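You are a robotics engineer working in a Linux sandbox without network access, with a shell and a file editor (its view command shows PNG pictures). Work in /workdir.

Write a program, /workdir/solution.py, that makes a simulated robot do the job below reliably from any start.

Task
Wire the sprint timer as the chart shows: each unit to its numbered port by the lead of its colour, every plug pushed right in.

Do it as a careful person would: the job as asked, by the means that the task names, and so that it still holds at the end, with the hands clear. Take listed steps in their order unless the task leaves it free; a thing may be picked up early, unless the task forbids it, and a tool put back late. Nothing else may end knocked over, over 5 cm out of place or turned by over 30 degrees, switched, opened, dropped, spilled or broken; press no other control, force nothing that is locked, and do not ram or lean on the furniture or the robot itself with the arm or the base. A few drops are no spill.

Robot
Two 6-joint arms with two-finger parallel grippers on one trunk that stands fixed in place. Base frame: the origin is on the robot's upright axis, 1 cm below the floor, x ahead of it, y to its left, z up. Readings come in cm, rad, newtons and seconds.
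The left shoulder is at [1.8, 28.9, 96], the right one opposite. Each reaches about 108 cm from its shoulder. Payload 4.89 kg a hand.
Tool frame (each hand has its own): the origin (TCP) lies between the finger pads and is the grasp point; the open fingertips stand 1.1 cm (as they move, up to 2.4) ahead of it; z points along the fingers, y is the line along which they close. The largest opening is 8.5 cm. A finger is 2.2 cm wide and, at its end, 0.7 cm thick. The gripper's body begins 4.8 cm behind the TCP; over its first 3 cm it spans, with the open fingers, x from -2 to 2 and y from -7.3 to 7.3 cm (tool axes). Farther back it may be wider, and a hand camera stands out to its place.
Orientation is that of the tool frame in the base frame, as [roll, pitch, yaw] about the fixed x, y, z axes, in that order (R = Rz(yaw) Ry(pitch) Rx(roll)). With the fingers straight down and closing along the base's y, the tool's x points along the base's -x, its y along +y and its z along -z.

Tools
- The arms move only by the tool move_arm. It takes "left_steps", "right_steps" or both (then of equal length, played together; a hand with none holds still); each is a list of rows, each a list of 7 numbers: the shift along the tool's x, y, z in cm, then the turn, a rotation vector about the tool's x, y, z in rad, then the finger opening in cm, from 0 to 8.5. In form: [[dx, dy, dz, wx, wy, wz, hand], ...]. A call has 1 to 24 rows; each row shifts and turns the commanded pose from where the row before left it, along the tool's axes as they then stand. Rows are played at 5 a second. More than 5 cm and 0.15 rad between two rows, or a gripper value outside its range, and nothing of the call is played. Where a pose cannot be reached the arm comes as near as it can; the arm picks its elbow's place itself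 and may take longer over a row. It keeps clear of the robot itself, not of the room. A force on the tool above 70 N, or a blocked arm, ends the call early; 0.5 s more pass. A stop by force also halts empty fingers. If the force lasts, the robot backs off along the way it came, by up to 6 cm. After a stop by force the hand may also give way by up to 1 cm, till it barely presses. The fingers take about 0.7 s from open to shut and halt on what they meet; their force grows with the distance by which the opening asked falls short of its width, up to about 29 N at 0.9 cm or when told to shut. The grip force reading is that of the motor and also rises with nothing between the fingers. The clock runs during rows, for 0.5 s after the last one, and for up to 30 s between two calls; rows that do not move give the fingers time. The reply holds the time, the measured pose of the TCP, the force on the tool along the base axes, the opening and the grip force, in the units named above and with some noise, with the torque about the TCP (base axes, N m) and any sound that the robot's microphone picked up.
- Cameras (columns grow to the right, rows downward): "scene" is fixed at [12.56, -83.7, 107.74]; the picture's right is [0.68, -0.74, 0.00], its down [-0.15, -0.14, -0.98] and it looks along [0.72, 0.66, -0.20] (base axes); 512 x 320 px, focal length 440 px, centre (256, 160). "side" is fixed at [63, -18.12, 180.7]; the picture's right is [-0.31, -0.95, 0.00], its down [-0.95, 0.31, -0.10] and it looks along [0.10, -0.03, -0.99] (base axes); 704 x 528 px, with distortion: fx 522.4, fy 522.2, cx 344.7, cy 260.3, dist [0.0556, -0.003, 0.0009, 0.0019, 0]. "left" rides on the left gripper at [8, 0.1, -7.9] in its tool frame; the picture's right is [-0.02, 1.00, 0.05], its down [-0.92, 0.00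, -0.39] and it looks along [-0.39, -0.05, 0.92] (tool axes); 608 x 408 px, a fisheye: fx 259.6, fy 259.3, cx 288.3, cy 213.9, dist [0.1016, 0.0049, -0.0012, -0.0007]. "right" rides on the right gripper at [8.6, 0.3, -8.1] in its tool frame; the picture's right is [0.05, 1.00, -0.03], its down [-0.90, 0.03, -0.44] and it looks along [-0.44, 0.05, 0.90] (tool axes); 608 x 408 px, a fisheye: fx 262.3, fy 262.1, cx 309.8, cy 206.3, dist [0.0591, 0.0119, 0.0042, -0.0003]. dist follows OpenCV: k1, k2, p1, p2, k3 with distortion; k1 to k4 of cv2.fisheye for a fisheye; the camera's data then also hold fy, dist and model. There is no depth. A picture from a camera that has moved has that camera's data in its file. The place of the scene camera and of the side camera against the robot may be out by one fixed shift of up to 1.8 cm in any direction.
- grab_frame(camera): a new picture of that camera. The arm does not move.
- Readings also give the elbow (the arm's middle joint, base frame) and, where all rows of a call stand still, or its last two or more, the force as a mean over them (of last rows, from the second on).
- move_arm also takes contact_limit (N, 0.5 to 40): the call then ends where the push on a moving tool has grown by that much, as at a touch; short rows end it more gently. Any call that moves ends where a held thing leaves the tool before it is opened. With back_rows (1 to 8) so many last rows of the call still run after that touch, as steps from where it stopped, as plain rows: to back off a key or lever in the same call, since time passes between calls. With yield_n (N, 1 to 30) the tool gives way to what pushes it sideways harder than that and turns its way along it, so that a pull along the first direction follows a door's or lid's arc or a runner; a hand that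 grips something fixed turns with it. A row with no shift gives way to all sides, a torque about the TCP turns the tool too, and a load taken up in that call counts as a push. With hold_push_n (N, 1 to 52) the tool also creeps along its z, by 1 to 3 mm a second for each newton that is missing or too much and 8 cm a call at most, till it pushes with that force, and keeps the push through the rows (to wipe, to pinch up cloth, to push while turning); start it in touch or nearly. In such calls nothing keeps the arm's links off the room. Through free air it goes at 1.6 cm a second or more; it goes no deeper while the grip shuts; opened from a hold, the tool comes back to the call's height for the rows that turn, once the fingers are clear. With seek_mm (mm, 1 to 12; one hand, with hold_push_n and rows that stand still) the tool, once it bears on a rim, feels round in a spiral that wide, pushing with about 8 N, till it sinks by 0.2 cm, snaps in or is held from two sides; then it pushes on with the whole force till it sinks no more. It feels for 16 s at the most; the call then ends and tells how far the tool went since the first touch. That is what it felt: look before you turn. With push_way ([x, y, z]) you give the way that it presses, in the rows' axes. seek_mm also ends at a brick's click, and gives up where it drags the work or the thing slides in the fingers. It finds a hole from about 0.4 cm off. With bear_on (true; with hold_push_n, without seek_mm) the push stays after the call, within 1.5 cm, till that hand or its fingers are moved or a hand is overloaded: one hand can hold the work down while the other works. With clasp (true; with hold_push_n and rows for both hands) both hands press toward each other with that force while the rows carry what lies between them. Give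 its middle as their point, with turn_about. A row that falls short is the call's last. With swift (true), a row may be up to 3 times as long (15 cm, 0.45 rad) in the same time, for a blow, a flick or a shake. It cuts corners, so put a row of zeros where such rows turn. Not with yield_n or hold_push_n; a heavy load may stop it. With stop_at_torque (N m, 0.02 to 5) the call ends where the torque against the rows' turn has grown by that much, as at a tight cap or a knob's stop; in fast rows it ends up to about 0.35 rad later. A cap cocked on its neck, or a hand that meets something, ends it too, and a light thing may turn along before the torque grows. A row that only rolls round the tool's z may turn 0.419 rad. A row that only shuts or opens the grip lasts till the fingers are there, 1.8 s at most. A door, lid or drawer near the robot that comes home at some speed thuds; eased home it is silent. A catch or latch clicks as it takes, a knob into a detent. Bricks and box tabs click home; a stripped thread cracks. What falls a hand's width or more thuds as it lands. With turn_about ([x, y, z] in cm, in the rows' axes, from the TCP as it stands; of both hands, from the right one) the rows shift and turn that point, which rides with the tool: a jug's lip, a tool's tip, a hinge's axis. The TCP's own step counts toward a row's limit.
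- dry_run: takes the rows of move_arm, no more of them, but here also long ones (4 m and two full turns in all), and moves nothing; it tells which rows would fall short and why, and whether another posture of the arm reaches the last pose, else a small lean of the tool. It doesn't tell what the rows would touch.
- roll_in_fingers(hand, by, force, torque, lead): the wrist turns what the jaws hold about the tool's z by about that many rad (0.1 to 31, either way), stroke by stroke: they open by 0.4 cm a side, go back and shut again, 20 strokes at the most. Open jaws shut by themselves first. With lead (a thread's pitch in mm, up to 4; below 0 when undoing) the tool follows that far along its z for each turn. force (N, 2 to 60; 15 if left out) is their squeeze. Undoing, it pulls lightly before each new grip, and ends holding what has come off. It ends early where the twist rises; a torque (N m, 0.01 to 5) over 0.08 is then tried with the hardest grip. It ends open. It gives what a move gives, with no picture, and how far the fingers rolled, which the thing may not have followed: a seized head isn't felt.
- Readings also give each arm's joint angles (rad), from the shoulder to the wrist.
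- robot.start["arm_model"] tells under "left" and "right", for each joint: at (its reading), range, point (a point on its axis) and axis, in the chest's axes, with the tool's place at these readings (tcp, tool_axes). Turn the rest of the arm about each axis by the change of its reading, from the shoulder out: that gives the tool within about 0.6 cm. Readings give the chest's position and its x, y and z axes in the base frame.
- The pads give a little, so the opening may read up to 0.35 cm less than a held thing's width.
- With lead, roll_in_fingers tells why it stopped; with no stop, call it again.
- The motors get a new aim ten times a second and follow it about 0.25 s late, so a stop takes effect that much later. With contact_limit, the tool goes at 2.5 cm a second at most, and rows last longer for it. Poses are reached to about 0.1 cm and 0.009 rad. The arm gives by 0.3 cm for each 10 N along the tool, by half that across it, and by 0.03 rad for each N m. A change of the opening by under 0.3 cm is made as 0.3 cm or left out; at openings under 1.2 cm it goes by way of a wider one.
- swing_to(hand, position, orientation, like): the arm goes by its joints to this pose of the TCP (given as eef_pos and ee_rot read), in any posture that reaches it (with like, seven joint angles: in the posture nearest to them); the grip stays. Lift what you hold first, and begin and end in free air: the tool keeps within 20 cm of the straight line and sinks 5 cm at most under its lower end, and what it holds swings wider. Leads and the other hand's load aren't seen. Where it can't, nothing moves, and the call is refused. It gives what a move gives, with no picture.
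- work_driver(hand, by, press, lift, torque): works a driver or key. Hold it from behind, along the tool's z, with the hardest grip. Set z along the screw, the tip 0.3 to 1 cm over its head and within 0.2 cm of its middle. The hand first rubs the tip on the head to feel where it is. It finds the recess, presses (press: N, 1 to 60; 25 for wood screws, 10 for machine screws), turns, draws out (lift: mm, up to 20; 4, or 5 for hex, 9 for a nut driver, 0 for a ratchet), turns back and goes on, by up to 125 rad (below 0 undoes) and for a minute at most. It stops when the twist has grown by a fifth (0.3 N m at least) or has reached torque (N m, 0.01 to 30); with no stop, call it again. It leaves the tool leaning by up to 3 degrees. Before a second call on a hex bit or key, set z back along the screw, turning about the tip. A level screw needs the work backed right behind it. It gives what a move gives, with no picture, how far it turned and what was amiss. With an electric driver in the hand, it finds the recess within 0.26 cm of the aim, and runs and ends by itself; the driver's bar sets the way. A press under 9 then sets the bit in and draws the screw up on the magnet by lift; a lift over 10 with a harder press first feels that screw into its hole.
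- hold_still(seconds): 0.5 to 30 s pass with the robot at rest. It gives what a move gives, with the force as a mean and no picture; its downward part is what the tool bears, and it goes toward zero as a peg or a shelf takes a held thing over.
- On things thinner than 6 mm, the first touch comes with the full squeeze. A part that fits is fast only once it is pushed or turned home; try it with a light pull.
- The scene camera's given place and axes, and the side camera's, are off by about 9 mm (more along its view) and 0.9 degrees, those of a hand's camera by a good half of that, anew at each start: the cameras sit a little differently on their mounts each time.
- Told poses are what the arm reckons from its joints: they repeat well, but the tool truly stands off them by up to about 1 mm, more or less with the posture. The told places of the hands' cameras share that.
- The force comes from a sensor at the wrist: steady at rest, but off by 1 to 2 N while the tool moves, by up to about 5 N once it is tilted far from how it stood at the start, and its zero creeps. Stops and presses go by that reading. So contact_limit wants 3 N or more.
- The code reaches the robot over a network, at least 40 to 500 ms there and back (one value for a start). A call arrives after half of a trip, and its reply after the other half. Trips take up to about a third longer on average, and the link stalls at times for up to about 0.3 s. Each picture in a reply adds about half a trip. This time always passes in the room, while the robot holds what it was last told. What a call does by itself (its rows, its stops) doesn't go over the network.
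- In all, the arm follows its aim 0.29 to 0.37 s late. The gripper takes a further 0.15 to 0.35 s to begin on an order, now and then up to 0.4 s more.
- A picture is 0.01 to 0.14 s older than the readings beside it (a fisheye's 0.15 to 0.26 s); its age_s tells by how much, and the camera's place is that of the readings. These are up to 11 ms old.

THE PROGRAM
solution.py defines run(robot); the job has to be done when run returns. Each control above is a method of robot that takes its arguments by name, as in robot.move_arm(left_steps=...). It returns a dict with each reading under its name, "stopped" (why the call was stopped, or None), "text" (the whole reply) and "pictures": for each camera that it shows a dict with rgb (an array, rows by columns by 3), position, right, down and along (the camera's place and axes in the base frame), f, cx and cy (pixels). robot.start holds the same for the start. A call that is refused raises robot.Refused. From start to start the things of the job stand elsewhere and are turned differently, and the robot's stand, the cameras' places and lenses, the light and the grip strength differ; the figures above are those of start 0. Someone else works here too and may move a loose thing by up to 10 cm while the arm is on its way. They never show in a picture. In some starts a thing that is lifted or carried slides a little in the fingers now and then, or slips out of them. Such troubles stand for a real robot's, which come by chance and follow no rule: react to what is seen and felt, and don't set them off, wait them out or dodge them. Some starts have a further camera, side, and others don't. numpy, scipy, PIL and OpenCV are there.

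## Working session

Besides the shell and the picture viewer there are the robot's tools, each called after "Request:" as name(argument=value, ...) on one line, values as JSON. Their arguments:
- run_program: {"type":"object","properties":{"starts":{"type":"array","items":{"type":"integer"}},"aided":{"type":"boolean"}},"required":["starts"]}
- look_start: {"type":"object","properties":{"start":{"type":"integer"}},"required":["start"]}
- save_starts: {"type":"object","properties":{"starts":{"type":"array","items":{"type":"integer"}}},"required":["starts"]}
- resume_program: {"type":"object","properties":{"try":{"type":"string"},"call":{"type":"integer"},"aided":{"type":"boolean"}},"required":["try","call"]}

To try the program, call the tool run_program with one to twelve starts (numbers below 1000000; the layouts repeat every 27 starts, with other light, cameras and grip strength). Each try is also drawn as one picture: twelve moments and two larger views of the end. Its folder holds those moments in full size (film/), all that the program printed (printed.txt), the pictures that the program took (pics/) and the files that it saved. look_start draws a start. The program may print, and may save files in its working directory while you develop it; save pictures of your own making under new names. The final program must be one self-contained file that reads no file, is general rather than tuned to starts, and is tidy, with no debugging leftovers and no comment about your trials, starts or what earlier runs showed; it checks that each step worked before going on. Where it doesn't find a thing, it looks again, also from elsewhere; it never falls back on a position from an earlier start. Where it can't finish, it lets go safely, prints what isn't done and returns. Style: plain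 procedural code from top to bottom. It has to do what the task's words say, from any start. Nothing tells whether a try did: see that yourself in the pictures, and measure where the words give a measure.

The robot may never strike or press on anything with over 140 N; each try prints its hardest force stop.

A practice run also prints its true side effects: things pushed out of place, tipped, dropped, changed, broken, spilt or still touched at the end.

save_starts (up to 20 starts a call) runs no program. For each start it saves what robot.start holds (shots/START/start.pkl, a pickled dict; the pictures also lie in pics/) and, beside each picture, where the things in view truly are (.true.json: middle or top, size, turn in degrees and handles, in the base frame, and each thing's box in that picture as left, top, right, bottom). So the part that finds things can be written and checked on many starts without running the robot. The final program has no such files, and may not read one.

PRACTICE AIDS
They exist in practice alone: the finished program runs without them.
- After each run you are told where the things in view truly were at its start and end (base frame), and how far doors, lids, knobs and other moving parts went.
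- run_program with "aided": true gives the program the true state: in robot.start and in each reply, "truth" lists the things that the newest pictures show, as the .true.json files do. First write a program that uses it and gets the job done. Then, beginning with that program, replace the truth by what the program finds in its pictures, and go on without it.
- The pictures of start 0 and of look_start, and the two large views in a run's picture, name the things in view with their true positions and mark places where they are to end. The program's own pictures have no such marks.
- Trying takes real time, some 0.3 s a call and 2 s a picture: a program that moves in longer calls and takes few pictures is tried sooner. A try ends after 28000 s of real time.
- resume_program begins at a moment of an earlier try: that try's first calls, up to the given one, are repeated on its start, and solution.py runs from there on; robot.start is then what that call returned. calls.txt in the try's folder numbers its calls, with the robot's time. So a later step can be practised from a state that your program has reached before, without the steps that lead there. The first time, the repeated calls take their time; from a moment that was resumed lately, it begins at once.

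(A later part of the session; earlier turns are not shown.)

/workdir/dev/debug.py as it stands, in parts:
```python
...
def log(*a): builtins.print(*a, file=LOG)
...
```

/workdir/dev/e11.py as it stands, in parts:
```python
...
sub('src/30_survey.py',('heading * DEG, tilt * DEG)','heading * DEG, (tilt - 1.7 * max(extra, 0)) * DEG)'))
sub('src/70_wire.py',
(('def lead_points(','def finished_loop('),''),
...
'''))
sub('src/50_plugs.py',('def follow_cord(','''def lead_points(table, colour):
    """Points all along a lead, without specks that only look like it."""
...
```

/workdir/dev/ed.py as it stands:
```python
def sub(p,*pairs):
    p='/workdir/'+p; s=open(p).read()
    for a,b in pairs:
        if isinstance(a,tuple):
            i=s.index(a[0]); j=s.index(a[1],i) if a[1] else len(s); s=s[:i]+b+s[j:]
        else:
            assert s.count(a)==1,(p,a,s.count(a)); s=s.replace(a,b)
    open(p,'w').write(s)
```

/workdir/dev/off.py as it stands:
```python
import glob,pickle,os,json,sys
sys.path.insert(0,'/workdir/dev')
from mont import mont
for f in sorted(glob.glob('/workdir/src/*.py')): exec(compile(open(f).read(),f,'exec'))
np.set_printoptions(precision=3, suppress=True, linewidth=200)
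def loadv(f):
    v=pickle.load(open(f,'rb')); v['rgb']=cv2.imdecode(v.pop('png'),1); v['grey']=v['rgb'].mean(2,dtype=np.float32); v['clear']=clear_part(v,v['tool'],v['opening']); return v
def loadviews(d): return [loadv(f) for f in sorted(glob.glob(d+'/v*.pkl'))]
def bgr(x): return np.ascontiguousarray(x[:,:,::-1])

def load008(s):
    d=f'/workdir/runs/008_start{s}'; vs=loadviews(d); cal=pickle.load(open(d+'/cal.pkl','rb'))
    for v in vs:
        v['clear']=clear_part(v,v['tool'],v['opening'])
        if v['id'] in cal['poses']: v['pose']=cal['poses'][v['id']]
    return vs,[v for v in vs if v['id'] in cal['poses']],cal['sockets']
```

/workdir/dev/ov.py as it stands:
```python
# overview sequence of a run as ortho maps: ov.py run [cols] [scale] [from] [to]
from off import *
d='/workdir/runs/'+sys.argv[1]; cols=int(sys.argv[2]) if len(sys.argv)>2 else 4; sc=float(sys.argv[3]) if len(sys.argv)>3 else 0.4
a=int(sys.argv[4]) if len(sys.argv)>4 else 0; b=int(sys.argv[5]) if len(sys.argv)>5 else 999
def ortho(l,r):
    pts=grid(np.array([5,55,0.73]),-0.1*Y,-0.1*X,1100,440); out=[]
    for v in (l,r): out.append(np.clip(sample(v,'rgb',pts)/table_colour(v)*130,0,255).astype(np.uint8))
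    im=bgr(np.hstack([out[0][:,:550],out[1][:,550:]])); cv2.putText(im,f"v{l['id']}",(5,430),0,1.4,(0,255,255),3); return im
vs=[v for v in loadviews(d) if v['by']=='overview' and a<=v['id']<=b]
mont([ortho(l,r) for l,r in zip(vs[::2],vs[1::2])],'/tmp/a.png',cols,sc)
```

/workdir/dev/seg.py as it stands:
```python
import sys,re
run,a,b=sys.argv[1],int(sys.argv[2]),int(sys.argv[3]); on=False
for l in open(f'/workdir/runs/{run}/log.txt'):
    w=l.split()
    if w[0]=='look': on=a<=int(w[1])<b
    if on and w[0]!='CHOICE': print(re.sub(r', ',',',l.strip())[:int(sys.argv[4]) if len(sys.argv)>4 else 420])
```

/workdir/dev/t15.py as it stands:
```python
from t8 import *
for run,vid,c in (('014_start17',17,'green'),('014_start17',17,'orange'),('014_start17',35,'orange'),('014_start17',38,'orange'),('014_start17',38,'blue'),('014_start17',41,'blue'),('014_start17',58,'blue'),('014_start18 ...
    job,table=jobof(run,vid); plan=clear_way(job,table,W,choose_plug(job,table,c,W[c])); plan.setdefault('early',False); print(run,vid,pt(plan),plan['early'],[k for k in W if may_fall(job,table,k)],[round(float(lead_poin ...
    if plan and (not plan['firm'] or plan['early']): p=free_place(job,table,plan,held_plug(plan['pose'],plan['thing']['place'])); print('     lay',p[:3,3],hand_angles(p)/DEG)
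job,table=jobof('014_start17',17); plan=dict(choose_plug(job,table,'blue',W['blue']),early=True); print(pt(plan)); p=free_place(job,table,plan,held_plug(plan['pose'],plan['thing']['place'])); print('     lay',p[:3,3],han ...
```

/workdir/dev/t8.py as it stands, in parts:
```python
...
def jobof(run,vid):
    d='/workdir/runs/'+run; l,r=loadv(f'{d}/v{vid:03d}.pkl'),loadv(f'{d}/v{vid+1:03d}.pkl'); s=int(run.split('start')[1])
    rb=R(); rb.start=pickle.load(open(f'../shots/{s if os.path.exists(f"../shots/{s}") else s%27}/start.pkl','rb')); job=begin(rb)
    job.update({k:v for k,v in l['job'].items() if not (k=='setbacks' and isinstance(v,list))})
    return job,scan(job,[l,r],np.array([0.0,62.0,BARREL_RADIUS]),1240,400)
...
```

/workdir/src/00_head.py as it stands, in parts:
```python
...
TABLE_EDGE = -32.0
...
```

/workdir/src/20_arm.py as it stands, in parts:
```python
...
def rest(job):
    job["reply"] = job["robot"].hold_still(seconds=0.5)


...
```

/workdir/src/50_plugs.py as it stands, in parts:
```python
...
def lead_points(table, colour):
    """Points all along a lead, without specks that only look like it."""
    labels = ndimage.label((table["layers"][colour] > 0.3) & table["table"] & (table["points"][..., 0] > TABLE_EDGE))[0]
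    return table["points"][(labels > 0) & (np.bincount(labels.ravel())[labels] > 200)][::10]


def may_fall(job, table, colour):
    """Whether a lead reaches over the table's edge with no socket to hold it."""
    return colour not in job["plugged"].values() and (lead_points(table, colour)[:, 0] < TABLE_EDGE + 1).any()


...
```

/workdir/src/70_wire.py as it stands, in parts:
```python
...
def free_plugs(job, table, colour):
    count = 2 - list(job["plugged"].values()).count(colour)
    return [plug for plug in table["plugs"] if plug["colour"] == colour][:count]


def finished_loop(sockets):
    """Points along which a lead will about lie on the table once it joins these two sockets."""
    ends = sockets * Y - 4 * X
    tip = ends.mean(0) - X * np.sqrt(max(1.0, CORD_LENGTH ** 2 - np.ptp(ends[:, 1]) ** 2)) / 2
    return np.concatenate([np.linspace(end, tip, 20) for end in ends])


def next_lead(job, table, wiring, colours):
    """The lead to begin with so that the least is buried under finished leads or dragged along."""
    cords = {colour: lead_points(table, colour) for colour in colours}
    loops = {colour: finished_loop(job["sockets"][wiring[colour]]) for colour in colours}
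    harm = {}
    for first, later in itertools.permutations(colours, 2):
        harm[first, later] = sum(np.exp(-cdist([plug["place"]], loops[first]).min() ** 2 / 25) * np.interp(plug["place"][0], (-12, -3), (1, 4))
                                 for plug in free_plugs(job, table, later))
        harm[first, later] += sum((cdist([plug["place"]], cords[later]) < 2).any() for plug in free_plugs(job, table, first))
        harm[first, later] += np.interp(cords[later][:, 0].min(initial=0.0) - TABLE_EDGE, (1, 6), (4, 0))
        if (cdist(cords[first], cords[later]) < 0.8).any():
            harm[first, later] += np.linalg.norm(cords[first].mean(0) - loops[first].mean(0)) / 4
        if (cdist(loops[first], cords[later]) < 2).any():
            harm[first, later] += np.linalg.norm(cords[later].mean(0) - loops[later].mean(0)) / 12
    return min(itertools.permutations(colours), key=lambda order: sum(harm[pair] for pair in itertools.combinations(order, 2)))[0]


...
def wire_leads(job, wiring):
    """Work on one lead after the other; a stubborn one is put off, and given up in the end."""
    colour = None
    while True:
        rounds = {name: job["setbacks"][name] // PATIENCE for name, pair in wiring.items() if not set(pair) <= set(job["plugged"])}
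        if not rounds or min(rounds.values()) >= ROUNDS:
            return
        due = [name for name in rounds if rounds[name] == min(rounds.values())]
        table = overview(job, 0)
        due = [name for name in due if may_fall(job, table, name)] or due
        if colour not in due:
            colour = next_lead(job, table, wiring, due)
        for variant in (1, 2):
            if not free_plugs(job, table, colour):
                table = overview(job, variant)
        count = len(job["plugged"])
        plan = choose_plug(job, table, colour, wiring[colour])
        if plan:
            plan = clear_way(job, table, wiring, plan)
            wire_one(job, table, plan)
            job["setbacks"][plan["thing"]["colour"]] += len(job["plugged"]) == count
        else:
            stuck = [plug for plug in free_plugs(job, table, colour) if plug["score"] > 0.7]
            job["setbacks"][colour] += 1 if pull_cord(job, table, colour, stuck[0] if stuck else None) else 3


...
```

```bash
cd /workdir/dev && python - <<'E'
from ed import sub
sub('src/50_plugs.py',
('''    return table["points"][(labels > 0) & (np.bincount(labels.ravel())[labels] > 200)][::10]''',
'''    sizes = np.bincount(labels.ravel(), table["points"][..., 0].ravel() > TABLE_EDGE + 4)
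    return table["points"][(labels > 0) & (sizes[labels] > 150)][::10]'''),
('< TABLE_EDGE + 1).any()','< TABLE_EDGE + 3).any()'),('reaches over the table','reaches the table'))
E
cat > t16.py <<'E'
from t8 import *
for run in sorted(glob.glob('../runs/01[124]*')):
    run=run[8:]; ov=[l for l in open(f'../runs/{run}/log.txt') if 'overview' in l]
    if not ov: continue
    job,table=jobof(run,int(ov[0].split()[1])); order=[]; rest=list(W)
    while rest: c=next_lead(job,table,W,rest); order.append(c); rest.remove(c)
    print(run,''.join(o[0] for o in order),[k for k in W if may_fall(job,table,k)],[round(float(lead_points(table,k)[:,0].min(initial=0))) for k in W])
E
python t16.py; python t15.py | grep -v lay | cut -c1-110
```

```text
011_start27 yrgowb [] [-19, -27, -18, -28, -20, -10]
011_start3 wbgryo ['green'] [-23, -30, -21, -26, -10, -26]
011_start31 ygowrb ['green'] [-20, -30, -26, -27, -21, -8]
011_start49 ogwbyr [] [-22, -27, -22, -28, -10, -8]
011_start5 byrgow [] [-20, -27, -19, -29, -12, -9]
012_start10 gowbyr [] [-19, -27, -19, -26, -11, -20]
012_start11 broygw [] [-24, -21, -19, -26, -14, -8]
012_start12 gwbyor ['green', 'yellow'] [-18, -29, -27, -30, -9, -9]
012_start13 wbyogr [] [-22, -28, -23, -29, -11, -9]
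012_start14 owbryg [] [-18, -27, -20, -27, -7, -24]
012_start6 ogwbyr ['green'] [-19, -30, -28, -28, -11, -9]
012_start7 gobryw ['green'] [-19, -29, -19, -27, -13, -16]
012_start8 gbryow ['green'] [-20, -30, -18, -27, -8, -12]
014_start15 wbyrog [] [-19, -26, -19, -27, -8, -12]
014_start17 gwbory [] [-19, -25, -18, -27, -10, -17]
014_start18 byrgwo ['yellow'] [-19, -28, -18, -30, -8, -9]
014_start19 gowbyr ['green'] [-18, -31, -19, -27, -11, -13]
014_start21 gwbryo [] [-19, -27, -20, -28, -10, -12]
014_start24 gowbyr ['green'] [-18, -30, -27, -26, -11, -25]
014_start25 bygrow ['yellow'] [-23, -28, -19, -30, -12, -10]
014_start26 gwbryo [] [-19, -28, -19, -27, -11, -8]
014_start17 17 green(-24,-19,90)s1.03>11 l True c-26 o-0.3 (0, 12, 0) d-0 False [] [-18.6, -25.0, -17.9, -26.7
014_start17 17 orange(-13,0,105)s1.02>0 r True c-26 o-0.3 (0, 12, 0) d-0 False [] [-18.6, -25.0, -17.9, -26.7,
014_start17 35 orange(-18,-0,108)s0.93>6 r False c-0 o2.9 (0, 0, 0) d5 False [] [-18.2, -23.0, -28.7, -23.6, -
014_start17 38 orange(-23,-12,-114)s1.01>6 r False c-1 o2.9 (0, 0, 0) d5 False [] [-18.2, -23.0, -29.2, -23.6,
014_start17 38 blue(-20,-17,-75)s0.96>1 r True c-22 o-0.3 (0, 12, 0) d-0 False [] [-18.2, -23.0, -29.2, -23.6,
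014_start17 41 blue(-20,-17,-66)s0.89>1 r False c-3 o2.9 (0, 0, 0) d5 False [] [-18.2, -23.0, -30.4, -23.7, -2
014_start17 58 blue(-25,-19,-45)s0.95>1 r False c-1 o3.6 (0, 0, 0) d5 False ['blue'] [-18.2, -23.0, -27.1, -23
014_start18 17 yellow(-23,7,-51)s1.03>9 r True c-26 o-0.3 (0, 12, 0) d-0 False ['yellow'] [-18.8, -27.6, -18.3
014_start24 17 green(-27,-4,75)s1.03>11 l True c-24 o-0.3 (0, 12, 0) d-0 False ['green'] [-18.5, -30.5, -26.6,
011_start3 17 green(-24,-8,81)s1.03>11 l False c-11 o2.9 (0, 0, 0) d-0 False ['green'] [-23.2, -29.8, -20.7, -
blue(-5,2,-90)s1.03>4 r False c-35 o-0.3 (0, 0, 15) d-0
```

```bash
cd /workdir/dev && python - <<'E'
from ed import sub
sub('src/50_plugs.py',('> TABLE_EDGE + 4)','> TABLE_EDGE + 4 * (colour == "white"))'))
sub('src/70_wire.py',
('if may_fall(job, table, name)] or due','if hangs_over(job, table, name)] or due'),
('(1, 6), (4, 0))','(2, 6), (4, 0))'),
('def finished_loop(','''def hangs_over(job, table, colour):
    """Whether a loose lead has a plug hanging off the table, so that it can't wait."""
    return may_fall(job, table, colour) and sum(plug["score"] > 0.7 for plug in free_plugs(job, table, colour)) < 2


def finished_loop('''))
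E
python t15.py | grep -v lay | cut -c1-100; cd ..; sh build.sh; cd dev; python ov.py 014_start19 4 0.38 46 110; python lg.py 014_start19 | cut -c1-200 | tail -12
```

```text
014_start17 17 green(-24,-19,90)s1.03>11 l True c-26 o-0.3 (0, 12, 0) d-0 False [] [-18.6, -25.0, -1
014_start17 17 orange(-13,0,105)s1.02>0 r True c-26 o-0.3 (0, 12, 0) d-0 False [] [-18.6, -25.0, -17
014_start17 35 orange(-18,-0,108)s0.93>6 r False c-0 o2.9 (0, 0, 0) d5 False [] [-18.2, -23.0, -28.7
014_start17 38 orange(-23,-12,-114)s1.01>6 r False c-1 o2.9 (0, 0, 0) d5 False ['blue'] [-18.2, -23.
014_start17 38 blue(-20,-17,-75)s0.96>1 r True c-22 o-0.3 (0, 12, 0) d-0 False ['blue'] [-18.2, -23.
014_start17 41 blue(-20,-17,-66)s0.89>1 r False c-3 o2.9 (0, 0, 0) d5 False ['blue'] [-18.2, -23.0, 
014_start17 58 blue(-25,-19,-45)s0.95>1 r False c-1 o3.6 (0, 0, 0) d5 False ['blue'] [-18.2, -23.0, 
014_start18 17 yellow(-23,7,-51)s1.03>9 r True c-26 o-0.3 (0, 12, 0) d-0 False ['yellow'] [-18.8, -2
014_start24 17 green(-27,-4,75)s1.03>11 l True c-24 o-0.3 (0, 12, 0) d-0 False ['green'] [-18.5, -30
011_start3 17 green(-24,-8,81)s1.03>11 l False c-11 o2.9 (0, 0, 0) d-0 False ['green'] [-23.2, -29.8
blue(-5,2,-90)s1.03>4 r False c-35 o-0.3 (0, 0, 15) d-0
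  ok v59:blue(-26,2,-9)>1 
v64 yellow(-24,11,-105)s0.97>9 l shift c16 o-3.0 (0,0,0) d-4 w0.72 LAY (-24,5,-97)
  ok v67:yellow(-24,2,-96)>9 v72:yellow(-28,8,-90)>5 
v77 red(-16,3,-75)s0.83>10 l shift c31 o-3.0 (0,0,0) d-4 NO:take w0.00
v80 red(-16,3,-75)s0.82>10 l shift c37 o-3.0 (0,0,0) d-4 NO:take w0.00
v83 red(-16,3,-75)s0.83>10 l shift c36 o0.1 (0,0,0) d-4 NO:take w0.00
v86 red(-16,3,-75)s0.87>10 l shift c35 o0.1 (0,0,0) d-4 NO:take w0.00
v89 red none CORD red(-20,19,90) l shift c19 o0.0 (0,0,0) CORD red(-20,22,80) l shift c13 o0.0 (0,0,0) w0.24
  ok v92:red(-20,11,-69)>10 
v97 red none CORD red(-17,12,-88) l shift c14 o0.0 (0,0,0) d-4 CORD red(-17,12,-88) l shift c18 o0.0 (0,0,0) d-4 w0.32
v100 red(-16,12,-111)s1.04>8 l FIRM c6 o-0.3 (0,12,0) d-4 w1.36 FIT 0.00,-0.00,-1,s0.92 SNAP-17 
END [] {'red': 6, 'orange': 0, 'yellow': 1, 'green': 0, 'blue': 2, 'white': 0} 1431.2 cpu 71
```

View /tmp/a.png

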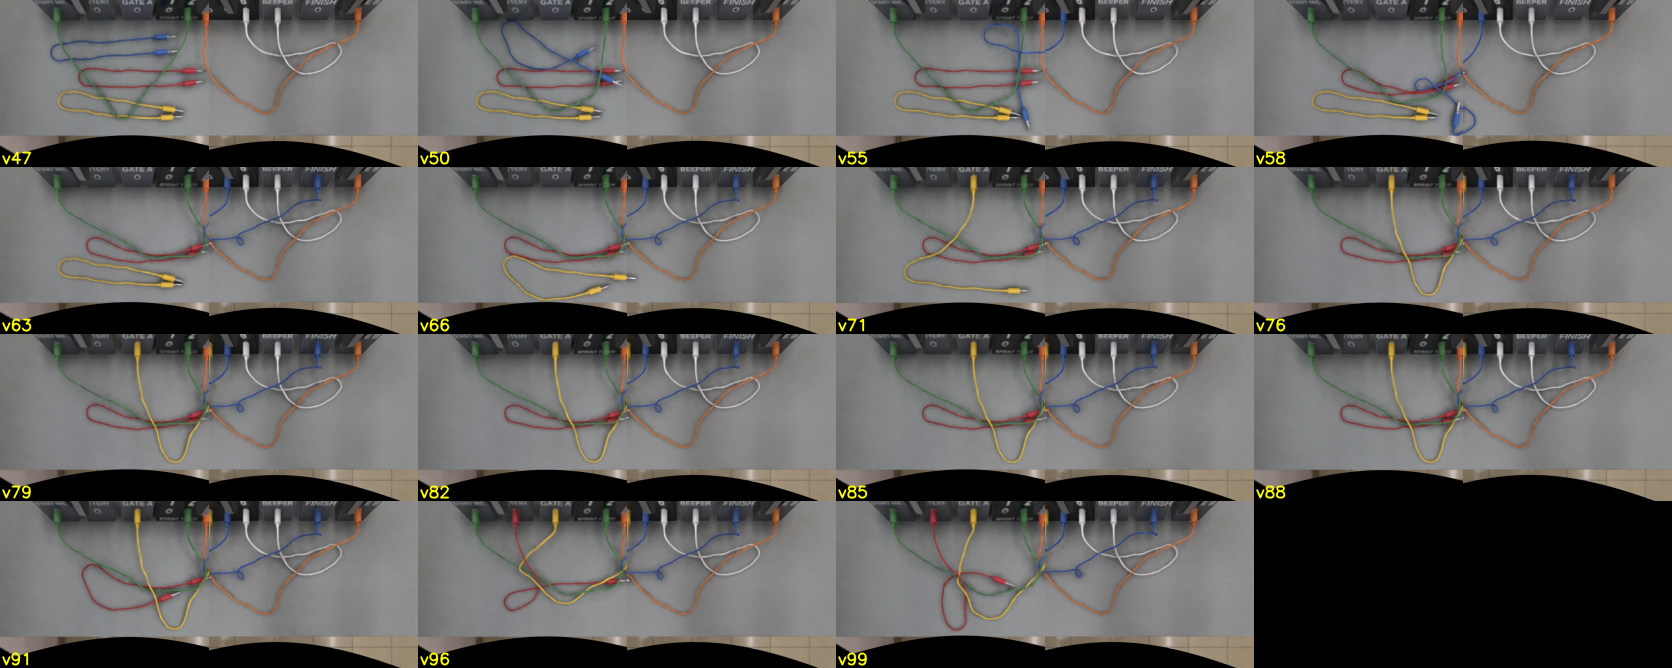

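Request:
run_program(starts=[44,34,54,30,28,29,36,43,47,50])

```text
start 44: the program ran to its end; ended at 1306 s after 606 calls; force stops 0; side effects: none; picture: runs/015_start44/film.png
truly, at the start (base frame, cm): green lead middle [47.2, -45.8, 73.7]; green plug middle [49.5, -28.5, 74.1], turned -14.0 degrees; green plug middle [53.4, -29.5, 74.1], turned -14.0 degrees; red lead middle [70.1, 13.7, 73.7]; red plug middle [63.3, -1.7, 74.1], turned 162.0 degrees; red plug middle [66.3, -3.8, 74.1], turned 162.0 degrees; yellow lead middle [61.7, 4.7, 73.8]; yellow plug middle [52.5, -10.9, 74.1], turned 155.0 degrees; yellow plug middle [56.8, -11.3, 74.1], turned 159.0 degrees; white lead middle [58.6, -43.5, 73.7]; white plug middle [65.4, -27.4, 74.1], turned -30.0 degrees; white plug middle [68.9, -29.4, 74.1], turned -30.0 degrees; blue lead middle [75.7, 1.8, 73.7]; blue plug middle [69.3, -14.4, 74.1], turned 165.0 degrees; blue plug middle [73.1, -15.4, 74.1], turned 165.0 degrees; orange lead middle [59.7, -31.0, 73.8]
truly, at the end (base frame, cm): green lead middle [69.5, 9.5, 74.9]; green plug middle [86.8, 18.6, 77.4], turned -105.0 degrees; green plug middle [78.8, -11.2, 77.4], turned -105.0 degrees; red lead middle [66.3, 5.9, 75.0]; red plug middle [80.0, -7.0, 77.4], turned -105.0 degrees; red plug middle [84.2, 9.4, 77.4], turned -105.0 degrees; yellow lead middle [64.5, -3.9, 75.1]; yellow plug middle [76.5, -19.7, 77.4], turned -105.0 degrees; yellow plug middle [81.9, 0.2, 77.4], turned -105.0 degrees; white lead middle [59.6, -36.5, 74.7]; white plug middle [72.4, -35.5, 77.4], turned -105.0 degrees; white plug middle [74.3, -28.3, 77.4], turned -105.0 degrees; blue lead middle [68.1, -26.6, 75.2]; blue plug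 middle [75.4, -24.0, 77.4], turned -105.0 degrees; blue plug middle [69.9, -44.7, 77.4], turned -105.0 degrees; orange lead middle [59.1, -30.2, 74.8]
All plugs are home.

start 34: the program ran to its end; ended at 1454 s after 675 calls; force stops 0; side effects: none; picture: runs/015_start34/film.png
truly, at the start (base frame, cm): green lead middle [47.2, -42.5, 73.9]; green plug middle [50.2, -25.3, 74.3], turned -16.0 degrees; green plug middle [54.1, -26.5, 74.3], turned -16.0 degrees; red lead middle [66.9, 17.8, 73.9]; red plug middle [62.3, 1.2, 74.3], turned 171.0 degrees; red plug middle [65.8, 0.2, 74.3], turned 171.0 degrees; yellow lead middle [63.9, 6.2, 73.9]; yellow plug middle [52.6, -7.0, 74.3], turned 147.0 degrees; yellow plug middle [56.0, -9.5, 74.3], turned 147.0 degrees; white lead middle [67.8, -44.8, 73.9]; white plug middle [67.1, -28.5, 74.3], turned 15.0 degrees; white plug middle [71.0, -27.5, 74.3], turned 15.0 degrees; blue lead middle [74.7, 18.8, 73.9]; blue plug middle [71.7, 2.0, 74.3], turned 160.0 degrees; blue plug middle [74.0, 1.4, 74.3], turned 175.0 degrees; orange lead middle [62.8, -29.5, 73.8]
truly, at the end (base frame, cm): green lead middle [68.8, 7.5, 75.3]; green plug middle [84.2, 23.7, 77.6], turned -100.0 degrees; green plug middle [78.9, -6.7, 77.6], turned -100.0 degrees; red lead middle [65.3, 8.9, 75.1]; red plug middle [79.6, -2.4, 77.6], turned -100.0 degrees; red plug middle [82.6, 14.4, 77.6], turned -100.0 degrees; yellow lead middle [67.7, 1.9, 75.5]; yellow plug middle [77.3, -15.4, 77.6], turned -100.0 degrees; yellow plug middle [80.8, 5.0, 77.6], turned -100.0 degrees; white lead middle [61.0, -32.2, 74.9]; white plug middle [74.6, -31.4, 77.6], turned -100.0 degrees; white plug middle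 [75.9, -24.1, 77.6], turned -100.0 degrees; blue lead middle [68.0, -22.3, 76.6]; blue plug middle [72.9, -40.8, 77.6], turned -100.0 degrees; blue plug middle [76.6, -19.7, 77.6], turned 80.0 degrees; orange lead middle [63.4, -28.2, 75.1]
All plugs are home.

start 54: the program ran to its end; ended at 1901 s after 850 calls; force stops 0; side effects: none; picture: runs/015_start54/film.png
truly, at the start (base frame, cm): green lead middle [62.4, -45.0, 74.5]; green plug middle [62.4, -27.6, 74.9], turned -7.0 degrees; green plug middle [66.5, -28.1, 74.9], turned -7.0 degrees; red lead middle [81.6, 5.3, 74.7]; red plug middle [75.0, -11.2, 74.9], turned 161.0 degrees; red plug middle [78.3, -11.3, 74.9], turned 162.0 degrees; yellow lead middle [72.7, 6.7, 74.5]; yellow plug middle [65.1, -9.0, 74.9], turned 161.0 degrees; yellow plug middle [68.9, -10.3, 74.9], turned 161.0 degrees; white lead middle [78.4, -50.9, 74.5]; white plug middle [78.4, -34.5, 74.9], turned 10.0 degrees; white plug middle [82.3, -33.8, 74.9], turned 11.0 degrees; blue lead middle [84.2, 6.4, 74.6]; blue plug middle [85.5, -10.8, 74.9], turned -174.0 degrees; blue plug middle [89.3, -10.4, 74.9], turned -176.0 degrees; orange lead middle [73.2, -40.4, 74.5]
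truly, at the end (base frame, cm): green lead middle [88.1, -2.5, 77.1]; green plug middle [97.3, 9.1, 78.2], turned -103.0 degrees; green plug middle [90.5, -21.0, 78.2], turned -103.0 degrees; red lead middle [83.9, -15.4, 76.8]; red plug middle [91.6, -16.7, 78.2], turned -103.0 degrees; red plug middle [95.3, -0.2, 78.2], turned -102.0 degrees; yellow lead middle [82.9, -28.9, 77.5]; yellow plug middle [88.6, -29.6, 78.2], turned -103.0 degrees; yellow plug middle [93.2, -9.5, 78.2], turned -102.0 degrees; white lead middle [71.5, -42.8, 75.5]; white plug middle [86.7, -38.2, 78.2], turned -103.0 degrees; white plug middle [84.9, -45.5, 78.2], turned -103.0 degrees; blue lead middle [82.0, -35.2, 79.6]; blue plug middle [82.8, -54.7, 78.2], turned -104.0 degrees; blue plug middle [87.6, -33.9, 78.2], turned -103.0 degrees; orange lead middle [77.1, -38.5, 76.8]
All plugs are home.

start 30: the program ran to its end; ended at 1263 s after 633 calls; force stops 0; side effects: none; picture: runs/015_start30/film.png
truly, at the start (base frame, cm): green lead middle [54.3, -27.1, 74.4]; green plug middle [55.4, -9.7, 74.9], turned -10.0 degrees; green plug middle [59.4, -10.5, 74.9], turned -10.0 degrees; red lead middle [65.4, 27.2, 74.4]; red plug middle [65.7, 9.8, 74.9], turned -172.0 degrees; red plug middle [69.7, 10.3, 74.9], turned -172.0 degrees; yellow lead middle [63.0, 14.7, 74.4]; yellow plug middle [63.7, 0.3, 74.9], turned 151.0 degrees; yellow plug middle [67.2, -1.6, 74.9], turned 151.0 degrees; white lead middle [75.6, -26.0, 74.4]; white plug middle [73.5, -9.4, 74.9], turned 13.0 degrees; white plug middle [77.5, -8.5, 74.9], turned 13.0 degrees; blue lead middle [78.4, 23.2, 74.4]; blue plug middle [76.2, 6.7, 74.9], turned 164.0 degrees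; blue plug middle [80.0, 5.6, 74.9], turned 164.0 degrees; orange lead middle [64.8, -36.3, 74.4]
truly, at the end (base frame, cm): green lead middle [68.9, 18.9, 77.0]; green plug middle [82.9, 3.3, 78.1], turned 88.0 degrees; green plug middle [84.3, 34.1, 78.2], turned -92.0 degrees; red lead middle [67.0, 17.2, 75.6]; red plug middle [83.2, 7.7, 78.2], turned -92.0 degrees; red plug middle [83.9, 24.6, 78.2], turned -92.0 degrees; yellow lead middle [67.8, 2.0, 76.1]; yellow plug middle [82.7, -5.5, 78.2], turned -92.0 degrees; yellow plug middle [83.4, 15.1, 78.2], turned -92.0 degrees; white lead middle [68.2, -23.8, 75.4]; white plug middle [82.0, -21.8, 78.1], turned -92.0 degrees; white plug middle [82.3, -14.3, 78.1], turned -92.0 degrees; blue lead middle [67.7, -18.8, 75.8]; blue plug middle [82.5, -9.9, 78.1], turned -92.0 degrees; blue plug middle [81.6, -31.3, 78.2], turned -92.0 degrees; orange lead middle [69.5, -20.8, 75.9]
All plugs are home.

start 28: the program ran to its end; ended at 1288 s after 553 calls; force stops 0; side effects: none; picture: runs/015_start28/film.png
truly, at the start (base frame, cm): green lead middle [37.0, -51.5, 74.0]; green plug middle [42.6, -35.0, 74.6], turned -27.0 degrees; green plug middle [46.2, -36.8, 74.6], turned -27.0 degrees; red lead middle [63.4, 2.8, 74.3]; red plug middle [57.9, -13.5, 74.6], turned 166.0 degrees; red plug middle [61.8, -14.7, 74.6], turned 166.0 degrees; yellow lead middle [59.3, -10.8, 74.2]; yellow plug middle [47.0, -23.0, 74.6], turned 142.0 degrees; yellow plug middle [50.1, -25.7, 74.6], turned 142.0 degrees; white lead middle [55.0, -46.3, 74.2]; white plug middle [63.5, -31.1, 74.6], turned -36.0 degrees; white plug middle [66.9, -33.5, 74.6], turned -36.0 degrees; blue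 lead middle [76.0, 5.8, 74.2]; blue plug middle [70.2, -10.7, 74.6], turned 167.0 degrees; blue plug middle [74.1, -11.6, 74.6], turned 167.0 degrees; orange lead middle [52.1, -42.3, 74.5]
truly, at the end (base frame, cm): green lead middle [65.7, -6.9, 76.0]; green plug middle [81.8, 9.4, 77.9], turned -104.0 degrees; green plug middle [74.3, -20.5, 77.9], turned -104.0 degrees; red lead middle [62.0, -2.3, 75.3]; red plug middle [75.2, -16.2, 77.9], turned -104.0 degrees; red plug middle [79.4, 0.2, 77.9], turned -104.0 degrees; yellow lead middle [65.7, -12.0, 75.7]; yellow plug middle [77.2, -9.0, 77.9], turned -104.0 degrees; yellow plug middle [72.1, -29.0, 77.9], turned -105.0 degrees; white lead middle [53.1, -40.0, 75.3]; white plug middle [68.2, -44.9, 77.9], turned -104.0 degrees; white plug middle [70.1, -37.6, 77.9], turned -104.0 degrees; blue lead middle [60.0, -34.2, 76.2]; blue plug middle [71.1, -33.3, 77.9], turned -104.0 degrees; blue plug middle [65.8, -54.1, 77.9], turned -104.0 degrees; orange lead middle [55.7, -40.9, 75.7]
All plugs are home.

start 29: the program ran to its end; ended at 1066 s after 504 calls; force stops 0; side effects: none; picture: runs/015_start29/film.png
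truly, at the start (base frame, cm): green lead middle [53.0, -31.4, 74.2]; green plug middle [51.0, -14.0, 74.7], turned 0.0 degrees; green plug middle [55.0, -14.0, 74.7], turned 0.0 degrees; red lead middle [60.5, 19.6, 74.4]; red plug middle [60.9, 2.5, 74.7], turned -172.0 degrees; red plug middle [64.9, 3.1, 74.7], turned -173.0 degrees; yellow lead middle [57.9, 33.0, 74.5]; yellow plug middle [54.0, 16.0, 74.7], turned 175.0 degrees; yellow plug middle [57.6, 15.7, 74.7], turned 175.0 degrees; white lead middle [70.5, -22.9, 74.2]; white plug middle [69.7, -5.5, 74.7], turned -4.0 degrees; white plug middle [73.7, -5.8, 74.7], turned -4.0 degrees; blue lead middle [63.6, 26.9, 74.4]; blue plug middle [70.5, 11.6, 74.7], turned -150.0 degrees; blue plug middle [74.4, 12.5, 74.7], turned -148.0 degrees; orange lead middle [61.0, -25.4, 74.2]
truly, at the end (base frame, cm): green lead middle [63.4, 18.0, 75.3]; green plug middle [78.3, 33.7, 77.9], turned -91.0 degrees; green plug middle [78.1, 2.8, 77.9], turned -90.0 degrees; red lead middle [65.8, 8.5, 75.3]; red plug middle [78.0, 7.2, 78.0], turned -90.0 degrees; red plug middle [78.3, 24.2, 78.0], turned -90.0 degrees; yellow lead middle [68.9, 1.3, 76.5]; yellow plug middle [78.0, -6.0, 78.0], turned -90.0 degrees; yellow plug middle [78.0, 14.7, 78.0], turned -91.0 degrees; white lead middle [67.1, -26.7, 75.9]; white plug middle [77.8, -22.3, 77.9], turned -91.0 degrees; white plug middle [77.8, -14.8, 78.0], turned -91.0 degrees; blue lead middle [69.9, -11.0, 77.1]; blue plug middle [77.7, -31.8, 78.0], turned -91.0 degrees; blue plug middle [77.9, -10.4, 78.0], turned -91.0 degrees; orange lead middle [65.6, -21.4, 75.6]
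All plugs are home.

start 36: the program ran to its end; ended at 1249 s after 594 calls; force stops 0; side effects: none; picture: runs/015_start36/film.png
truly, at the start (base frame, cm): green lead middle [43.1, -34.0, 69.3]; green plug middle [49.9, -20.0, 75.2], turned 145.0 degrees; green plug middle [52.4, -23.1, 75.2], turned 140.0 degrees; red lead middle [64.3, 26.9, 74.9]; red plug middle [60.9, 10.7, 75.2], turned -178.0 degrees; red plug middle [64.7, 8.8, 75.2], turned 174.0 degrees; yellow lead middle [59.9, 18.7, 74.8]; yellow plug middle [50.8, 3.7, 75.2], turned 158.0 degrees; yellow plug middle [54.5, 2.1, 75.2], turned 154.0 degrees; white lead middle [70.2, -27.8, 74.7]; white plug middle [70.2, -10.3, 75.2], turned -7.0 degrees; white plug middle [74.2, -10.8, 75.2], turned -7.0 degrees; blue lead middle [68.6, 13.4, 74.7]; blue plug middle [61.2, -2.3, 75.2], turned 160.0 degrees; blue plug middle [64.8, -3.6, 75.2], turned 160.0 degrees; orange lead middle [58.9, -31.0, 74.7]
truly, at the end (base frame, cm): green lead middle [64.2, 15.9, 75.9]; green plug middle [78.2, 29.9, 78.5], turned -92.0 degrees; green plug middle [77.0, -1.0, 78.5], turned -92.0 degrees; red lead middle [63.7, 13.5, 76.2]; red plug middle [77.2, 3.4, 78.5], turned -92.0 degrees; red plug middle [78.0, 20.4, 78.5], turned -92.0 degrees; yellow lead middle [62.0, 5.1, 75.9]; yellow plug middle [76.7, -9.8, 78.5], turned -93.0 degrees; yellow plug middle [77.6, 10.9, 78.5], turned -92.0 degrees; white lead middle [64.6, -29.5, 75.8]; white plug middle [76.2, -26.1, 78.5], turned -92.0 degrees; white plug middle [76.5, -18.6, 78.5], turned -92.0 degrees; blue lead middle [60.0, -24.1, 76.1]; blue plug middle [75.8, -35.6, 78.5], turned -92.0 degrees; blue plug middle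 [76.6, -14.2, 78.5], turned -92.0 degrees; orange lead middle [61.5, -25.1, 76.0]
All plugs are home.

start 43: the program ran to its end; ended at 1572 s after 680 calls; force stops 0; side effects: none; picture: runs/015_start43/film.png
truly, at the start (base frame, cm): green lead middle [64.6, -1.2, 75.1]; green plug middle [58.3, 14.3, 75.5], turned 4.0 degrees; green plug middle [61.7, 16.4, 75.5], turned 18.0 degrees; red lead middle [61.5, 54.3, 75.2]; red plug middle [61.0, 37.0, 75.5], turned -179.0 degrees; red plug middle [66.6, 37.3, 75.5], turned -172.0 degrees; yellow lead middle [60.6, 42.5, 75.1]; yellow plug middle [56.2, 25.5, 75.5], turned 175.0 degrees; yellow plug middle [60.0, 25.3, 75.5], turned 172.0 degrees; white lead middle [81.4, 6.7, 75.0]; white plug middle [75.3, 23.0, 75.5], turned 14.0 degrees; white plug middle [79.3, 24.0, 75.5], turned 14.0 degrees; blue lead middle [72.4, 49.2, 75.0]; blue plug middle [72.7, 31.8, 75.5], turned -173.0 degrees; blue plug middle [76.6, 32.3, 75.5], turned -173.0 degrees; orange lead middle [67.0, -8.4, 75.2]
truly, at the end (base frame, cm): green lead middle [66.6, 41.0, 76.6]; green plug middle [71.7, 65.2, 78.8], turned -77.0 degrees; green plug middle [78.7, 35.1, 78.8], turned -77.0 degrees; red lead middle [61.1, 44.2, 76.1]; red plug middle [77.8, 39.4, 78.8], turned -77.0 degrees; red plug middle [73.9, 56.0, 78.8], turned -77.0 degrees; yellow lead middle [65.7, 38.5, 76.4]; yellow plug middle [76.1, 46.7, 78.8], turned -77.0 degrees; yellow plug middle [80.8, 26.6, 78.8], turned -77.0 degrees; white lead middle [77.4, 4.3, 76.5]; white plug middle [82.8, 18.0, 78.8], turned -77.0 degrees; white plug middle [84.5, 10.7, 78.8], turned -77.0 degrees; blue lead middle [77.5, 12.8, 76.6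]; blue plug middle [86.7, 1.5, 78.8], turned -77.0 degrees; blue plug middle [81.7, 22.3, 78.8], turned -77.0 degrees; orange lead middle [73.5, 14.7, 76.5]
All plugs are home.

start 47: the program ran to its end; ended at 1452 s after 693 calls; force stops 0; side effects: none; picture: runs/015_start47/film.png
truly, at the start (base frame, cm): green lead middle [45.4, -42.4, 74.1]; green plug middle [51.9, -26.2, 74.6], turned -29.0 degrees; green plug middle [55.4, -28.1, 74.6], turned -29.0 degrees; red lead middle [66.4, -2.1, 74.2]; red plug middle [62.6, -19.1, 74.6], turned 174.0 degrees; red plug middle [66.7, -19.5, 74.6], turned 174.0 degrees; yellow lead middle [59.4, 6.1, 74.2]; yellow plug middle [55.9, -10.9, 74.6], turned 175.0 degrees; yellow plug middle [59.9, -11.3, 74.6], turned 175.0 degrees; white lead middle [68.8, -55.6, 74.2]; white plug middle [67.2, -39.8, 74.6], turned 21.0 degrees; white plug middle [71.0, -38.3, 74.6], turned 21.0 degrees; blue lead middle [71.7, -11.8, 74.2]; blue plug middle [68.8, -28.9, 74.6], turned 177.0 degrees; blue plug middle [72.8, -29.2, 74.6], turned 177.0 degrees; orange lead middle [57.4, -52.0, 74.2]
truly, at the end (base frame, cm): green lead middle [71.0, -3.7, 75.5]; green plug middle [87.2, 6.0, 77.9], turned -105.0 degrees; green plug middle [79.5, -23.9, 77.9], turned -105.0 degrees; red lead middle [69.8, -5.6, 75.8]; red plug middle [84.9, -3.2, 77.9], turned -104.0 degrees; red plug middle [80.5, -19.6, 77.9], turned -104.0 degrees; yellow lead middle [72.8, -13.6, 76.2]; yellow plug middle [77.3, -32.4, 77.9], turned -105.0 degrees; yellow plug middle [82.5, -12.4, 77.9], turned -104.0 degrees; white lead middle [65.6, -53.2, 75.4]; white plug middle [73.2, -48.2, 77.9], turned -104.0 degrees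; white plug middle [75.0, -40.9, 77.9], turned -104.0 degrees; blue lead middle [69.1, -37.2, 75.5]; blue plug middle [70.9, -57.4, 77.9], turned -105.0 degrees; blue plug middle [76.2, -36.7, 77.9], turned -104.0 degrees; orange lead middle [58.7, -43.7, 75.3]
All plugs are home.

start 50: the program ran to its end; ended at 1501 s after 634 calls; force stops 0; side effects: none; picture: runs/015_start50/film.png
truly, at the start (base frame, cm): green lead middle [59.5, -29.1, 73.8]; green plug middle [55.6, -12.1, 74.2], turned 6.0 degrees; green plug middle [59.6, -11.7, 74.2], turned 6.0 degrees; red lead middle [52.7, 35.8, 73.9]; red plug middle [60.0, 19.8, 74.2], turned -153.0 degrees; red plug middle [63.2, 22.1, 74.2], turned -148.0 degrees; yellow lead middle [54.9, 19.3, 73.8]; yellow plug middle [54.1, 1.9, 74.2], turned -176.0 degrees; yellow plug middle [58.2, 2.3, 74.2], turned -176.0 degrees; white lead middle [80.1, -26.4, 73.8]; white plug middle [73.2, -10.4, 74.2], turned 17.0 degrees; white plug middle [77.1, -9.3, 74.2], turned 17.0 degrees; blue lead middle [68.6, 32.6, 73.8]; blue plug middle [70.3, 16.1, 74.2], turned 178.0 degrees; blue plug middle [74.2, 15.9, 74.2], turned 178.0 degrees; orange lead middle [66.7, -12.7, 73.8]
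truly, at the end (base frame, cm): green lead middle [60.1, 27.4, 75.0]; green plug middle [72.1, 44.2, 77.5], turned -80.0 degrees; green plug middle [77.3, 13.8, 77.5], turned -80.0 degrees; red lead middle [58.8, 23.9, 74.8]; red plug middle [76.6, 18.1, 77.5], turned -80.0 degrees; red plug middle [73.6, 34.9, 77.5], turned -80.0 degrees; yellow lead middle [62.1, 12.9, 75.1]; yellow plug middle [75.3, 25.5, 77.5], turned -80.0 degrees; yellow plug middle [78.8, 5.1, 77.5], turned -80.0 degrees; white lead middle [66.2, -13.2, 75.0]; white plug middle [80.2, -3.6, 77.5], turned -80.0 degrees; white plug middle [81.5, -11.0, 77.5], turned -80.0 degrees; blue lead middle [72.0, -5.2, 74.9]; blue plug middle [79.4, 0.8, 77.5], turned -81.0 degrees; blue plug middle [83.2, -20.3, 77.5], turned -80.0 degrees; orange lead middle [69.8, -12.7, 74.9]
All plugs are home.
```

```bash
cd /workdir/dev; cp -r ../src ../old/src015; python lg.py 015 | grep -v "^  ok" | grep "==\|NO:[a-s]\|CORD\|thud\| g-\|w0.00\|END" | sed 's/ shift / /g; s/FIT [^ ]* FIT/FIT/' | cut -c1-200
```

```text
== 015_start28
v48 blue(-3,17,-87)s1.02>4 r c15 o-0.3 (0,0,27) NO:take NO:grip(lost) w0.00
v62 blue(-12,-17,-84)s1.05>1 r FIRM c0 o0.1 (0,12,0) w1.40 FIT 0.02,0.10,-10,s0.83 NO:enter NO:enter(seek2.14) SNAP-14
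v83 yellow(-20,-3,-105)s0.95>9 r c15 o4.3 (0,0,0) d5 w0.64 LAY (-22,-16,-99) NO:drag
v91 yellow(-20,-6,-108)s1.04>5 r FIRM c0 o-0.3 (0,12,0) w1.40 FIT 0.00,-0.00,-0,s0.89 NO:enter NO:enter(seek0.85) SNAP-16 
END [] {'red': 2, 'orange': 0, 'yellow': 1, 'green': 0, 'blue': 3, 'white': 0} 1284.6 cpu 64
== 015_start29
v36 white(-18,-6,93)s0.94>3 r FIRM c0 o-0.3 (0,12,0) w1.39 FIT 0.00,-0.02,2,s0.97 NO:enter NO:enter(seek1.89) SNAP-15
END [] {'red': 0, 'orange': 1, 'yellow': 0, 'green': 0, 'blue': 1, 'white': 1} 1062.7 cpu 54
== 015_start30
v74 red none CORD red(-19,20,-88) l c13 o0.0 (0,0,0) d-4 CORD red(-19,20,-88) l c18 o0.0 (0,0,0) d-4 w0.32
v80 red(-14,18,-60)s1.05>8 l FIRM c0 o-0.3 (0,12,0) w1.40 FIT 0.00,-0.03,-0,s0.92 NO:enter NO:enter(seek1.32) SNAP-0
v103 orange(-15,-8,90)s1.05>6 r FIRM c0 o-0.3 (0,12,0) w1.40 FIT 0.06,0.07,-3,s0.90 NO:enter NO:enter(seek0.99) SNAP-16 
END [] {'red': 2, 'orange': 1, 'yellow': 0, 'green': 2, 'blue': 4, 'white': 1} 1260.3 cpu 74
== 015_start34
v36 orange(-7,1,39)s0.83>0 r FIRM c0 o-0.3 (0,12,0) d-4 w1.40 NO:drag LAY (-15,4,98)
v55 white(-14,-22,162)s0.82>2 r c12 o2.9 (0,0,0) d5 NO:take w0.00
v63 blue(-7,14,-87)s1.01>4 r c13 o3.6 (0,0,8) d5 w0.64 LAY (-18,2,-118) NO:drag
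v78 blue none CORD blue(-7,-29,-16) r c10 o0.0 (0,0,0) d-4 CORD blue(-4,-28,-6) r c13 o0.0 (0,12,0) d-4 w0.80 NO:drag NO:drag
v85 blue none CORD blue(-30,-20,5) r c21 o0.0 (0,0,0) d-4 CORD blue(-27,-20,-30) r c12 o0.0 (0,0,0) w0.32
END [] {'red': 1, 'orange': 3, 'yellow': 1, 'green': 0, 'blue': 4, 'white': 2} 1450.5 cpu 80
== 015_start36
END [] {'red': 2, 'orange': 0, 'yellow': 0, 'green': 2, 'blue': 3, 'white': 1} 1245.9 cpu 65
== 015_start43
v39 green(-14,-0,66)s1.04>7 l c20 o2.9 (0,0,0) d-4 NO:take w0.32 NO:draw_out LAY (-14,9,80) NO:drag
v45 green(-13,4,87)s1.02>7 l c30 o-0.7 (0,0,0) d-4 w1.40 LAY (-21,24,104) NO:drag
v61 white(-18,-4,108)s0.93>2 l FIRM c0 o-0.3 (0,12,0) w1.40 FIT 0.02,-0.02,2,s0.92 NO:enter NO:enter(seek1.19) g-0.11s0.7 w1.36 SNAP-16 
v68 blue(-11,-6,-96)s1.01>4 l c14 o-3.0 (0,0,0) w0.69 LAY (-16,-3,-136) NO:drag NO:set_down
v89 red(-18,13,-102)s0.87>8 l c15 o-3.0 (0,0,0) d-4 w0.69 LAY (-16,0,-91) NO:drag NO:let_go
END [] {'red': 2, 'orange': 0, 'yellow': 1, 'green': 3, 'blue': 4, 'white': 1} 1568.7 cpu 71
== 015_start44
v36 white(-20,-11,123)s0.99>2 r FIRM c0 o-0.3 (0,12,0) w1.39 FIT -0.02,-0.07,0,s0.89 NO:enter NO:enter(seek1.29) SNAP-2
v49 blue(-12,-1,-96)s1.02>4 r c27 o-3.0 (0,0,0) d-4 NO:take w0.00
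v89 yellow(-19,1,-90)s0.83>9 r c15 o4.3 (0,0,0) NO:take w0.00
END [] {'red': 0, 'orange': 2, 'yellow': 2, 'green': 0, 'blue': 4, 'white': 1} 1303.0 cpu 65
== 015_start47
v34 green(-13,33,66)s1.04>11 l FIRM c0 o-0.3 (0,12,0) w1.41 FIT 0.02,0.02,-1,s0.92 g-0.11s0.8 w1.36 SNAP-19 
v60 red none CORD red(-16,24,-41) r c20 o0.0 (0,0,0) d-4 CORD red(-16,24,-41) r c17 o0.0 (0,0,0) d-4 w0.24
v69 red none CORD red(-18,27,-61) l c12 o0.0 (0,0,0) CORD red(-18,27,-61) l c17 o0.0 (0,0,0) w0.29
v96 blue(-15,-27,-111)s1.06>4 r c27 o2.9 (0,0,0) d5 NO:take w0.32 NO:draw_out LAY (-8,-34,-73)
END [] {'red': 5, 'orange': 0, 'yellow': 0, 'green': 3, 'blue': 4, 'white': 1} 1449.6 cpu 105
== 015_start50
v51 white(-5,-17,96)s1.04>3 r c12 o-0.3 (0,0,-15) w1.41 LAY (-12,8,104) NO:drag NO:set_down NO:let_go
v68 white none CORD white(-5,-13,-89) r c15 o0.0 (0,0,15) CORD white(-5,-13,-89) r c19 o0.0 (0,0,15) w0.00
v71 orange(-9,-2,54)s0.90>6 l c14 o-3.0 (0,0,0) d-4 w0.68 LAY (-15,2,98) NO:let_go
v82 orange(-15,7,72)s1.05>0 r c13 o3.6 (0,0,0) w0.64 LAY (-9,22,71) NO:let_go(reach) NO:ease(reach)
END [] {'red': 0, 'orange': 3, 'yellow': 2, 'green': 0, 'blue': 1, 'white': 5} 1497.8 cpu 87
== 015_start54
v61 green none CORD green(-29,-2,20) r c22 o0.0 (0,0,0) CORD green(-26,-1,20) r c12 o0.0 (0,0,0) w0.24
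v93 blue(-10,-19,-78)s1.05>1 r FIRM c0 o-0.3 (0,12,0) w1.40 FIT -0.02,-0.23,-6,s0.81 g-0.24s0.8 w1.40 SNAP-15 
v116 orange none CORD orange(-22,-11,75) r c11 o0.0 (0,0,0) d-4 CORD orange(-21,-8,50) r c13 o0.0 (0,0,0) w0.29 NO:drag
v119 orange none CORD orange(-3,-41,66) r c15 o0.0 (0,20,-8) d-4 CORD None w0.00
v122 orange none CORD orange(-6,-36,-81) r c17 o0.0 (0,0,15) d-4 CORD orange(-6,-36,79) r c19 o0.0 (0,0,-15) d-4 NO:take w0.00
v125 orange(-4,-36,9)s0.90>6 r c14 o-3.0 (0,0,0) w0.00
v128 orange(-4,-36,9)s0.86>6 r c21 o-3.0 (0,0,0) w0.00
v134 orange(-4,-36,0)s0.84>6 r c26 o-3.0 (0,0,0) d-4 w0.00
v137 orange(-4,-36,-6)s0.87>6 r c26 o-3.0 (0,0,0) d-4 w0.00
v143 orange none CORD orange(-10,-38,-8) r c11 o0.0 (0,0,0) CORD orange(-12,-35,62) r c34 o0.0 (0,0,0) d-4 NO:take w0.07
v146 orange none CORD orange(-9,-36,-31) r c11 o0.0 (0,0,0) d-4 CORD orange(-6,-35,-6) r c17 o0.0 (0,0,0) d-4 NO:take w0.72
END [] {'red': 2, 'orange': 15, 'yellow': 0, 'green': 2, 'blue': 3, 'white': 2} 1897.8 cpu 176
```

```bash
cd /workdir/dev && python lg.py 015_start54 | sed 's/ shift / /g' | cut -c1-150 | sed -n '/v9[0-9]/,$p' | grep -v "CORD\|-4,-36"; python ov.py 015_start54 4 0.38 97 150; python seg.py 015_start50 83 84 330 | grep "let_go\|ease"
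```

```text
v90 blue(-15,-9,-93)s1.03>1 r c30 o-0.7 (0,0,0) d-4 w1.36 LAY (-9,-21,-75)
v93 blue(-10,-19,-78)s1.05>1 r FIRM c0 o-0.3 (0,12,0) w1.40 FIT -0.02,-0.23,-6,s0.81 g-0.24s0.8 w1.40 SNAP-15 
  ok v100:orange(-18,2,126)>0 
v107 orange(-9,2,45)s0.81>6 r c-2 o3.6 (0,12,0) d5
v110 orange(-9,-16,114)s0.58>6 r c24 o4.3 (0,0,0) d5
v113 orange(-9,-16,117)s0.58>6 r c28 o4.3 (0,0,0) d5
v131 orange(-16,-40,-162)s0.81>6 r FIRM c-19 o-0.3 (0,12,0)
v140 orange(-16,-39,-168)s0.83>6 r c-8 o2.9 (0,0,0)
v149 orange(-13,-35,-9)s1.03>6 r FIRM c0 o-0.3 (0,12,0) w1.36 FIT 0.02,-0.00,-5,s0.90 SNAP-13 g0.00s0.6 
END [] {'red': 2, 'orange': 15, 'yellow': 0, 'green': 2, 'blue': 3, 'white': 2} 1897.8 cpu 176
mv r ok let_go  miss=0.08 t=1048.6 p=[-9.28,21.98,5.78] a=[71.1,0.1,0.1] F=[-0.9,0.1,-0.3] w=2.99 g=0.0
mv r NO let_go 5 miss=2.19 t=1052.6 p=[-9.4,21.8,13.31] a=[71.1,0.5,-0.2] F=[-0.5,-0.0,-1.1] w=2.99 g=0.0  ['right hand out of reach,approached as far as the arm can: row 3 (row 3: joint 3 at its end (1 is at the shoulder); short by 2.2 cm and 0.0 rad)']
mv r NO ease 16.0 miss=3.91 t=1053.8 p=[-9.31,21.72,13.3] a=[71.1,0.5,-0.2] F=[-0.6,0.1,-0.7] w=2.99 g=0.0  ['right hand out of reach,approached as far as the arm can: row 1 (row 1: joint 3 at its end (1 is at the shoulder); short by 3.8 cm and 0.0 rad)']
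mv r ok let_go 5 miss=0.19 t=1055.8 p=[-9.4,21.58,15.41] a=[71.1,1.1,-0.4] F=[-0.6,-0.2,-1.0] w=2.99 g=0.0
```

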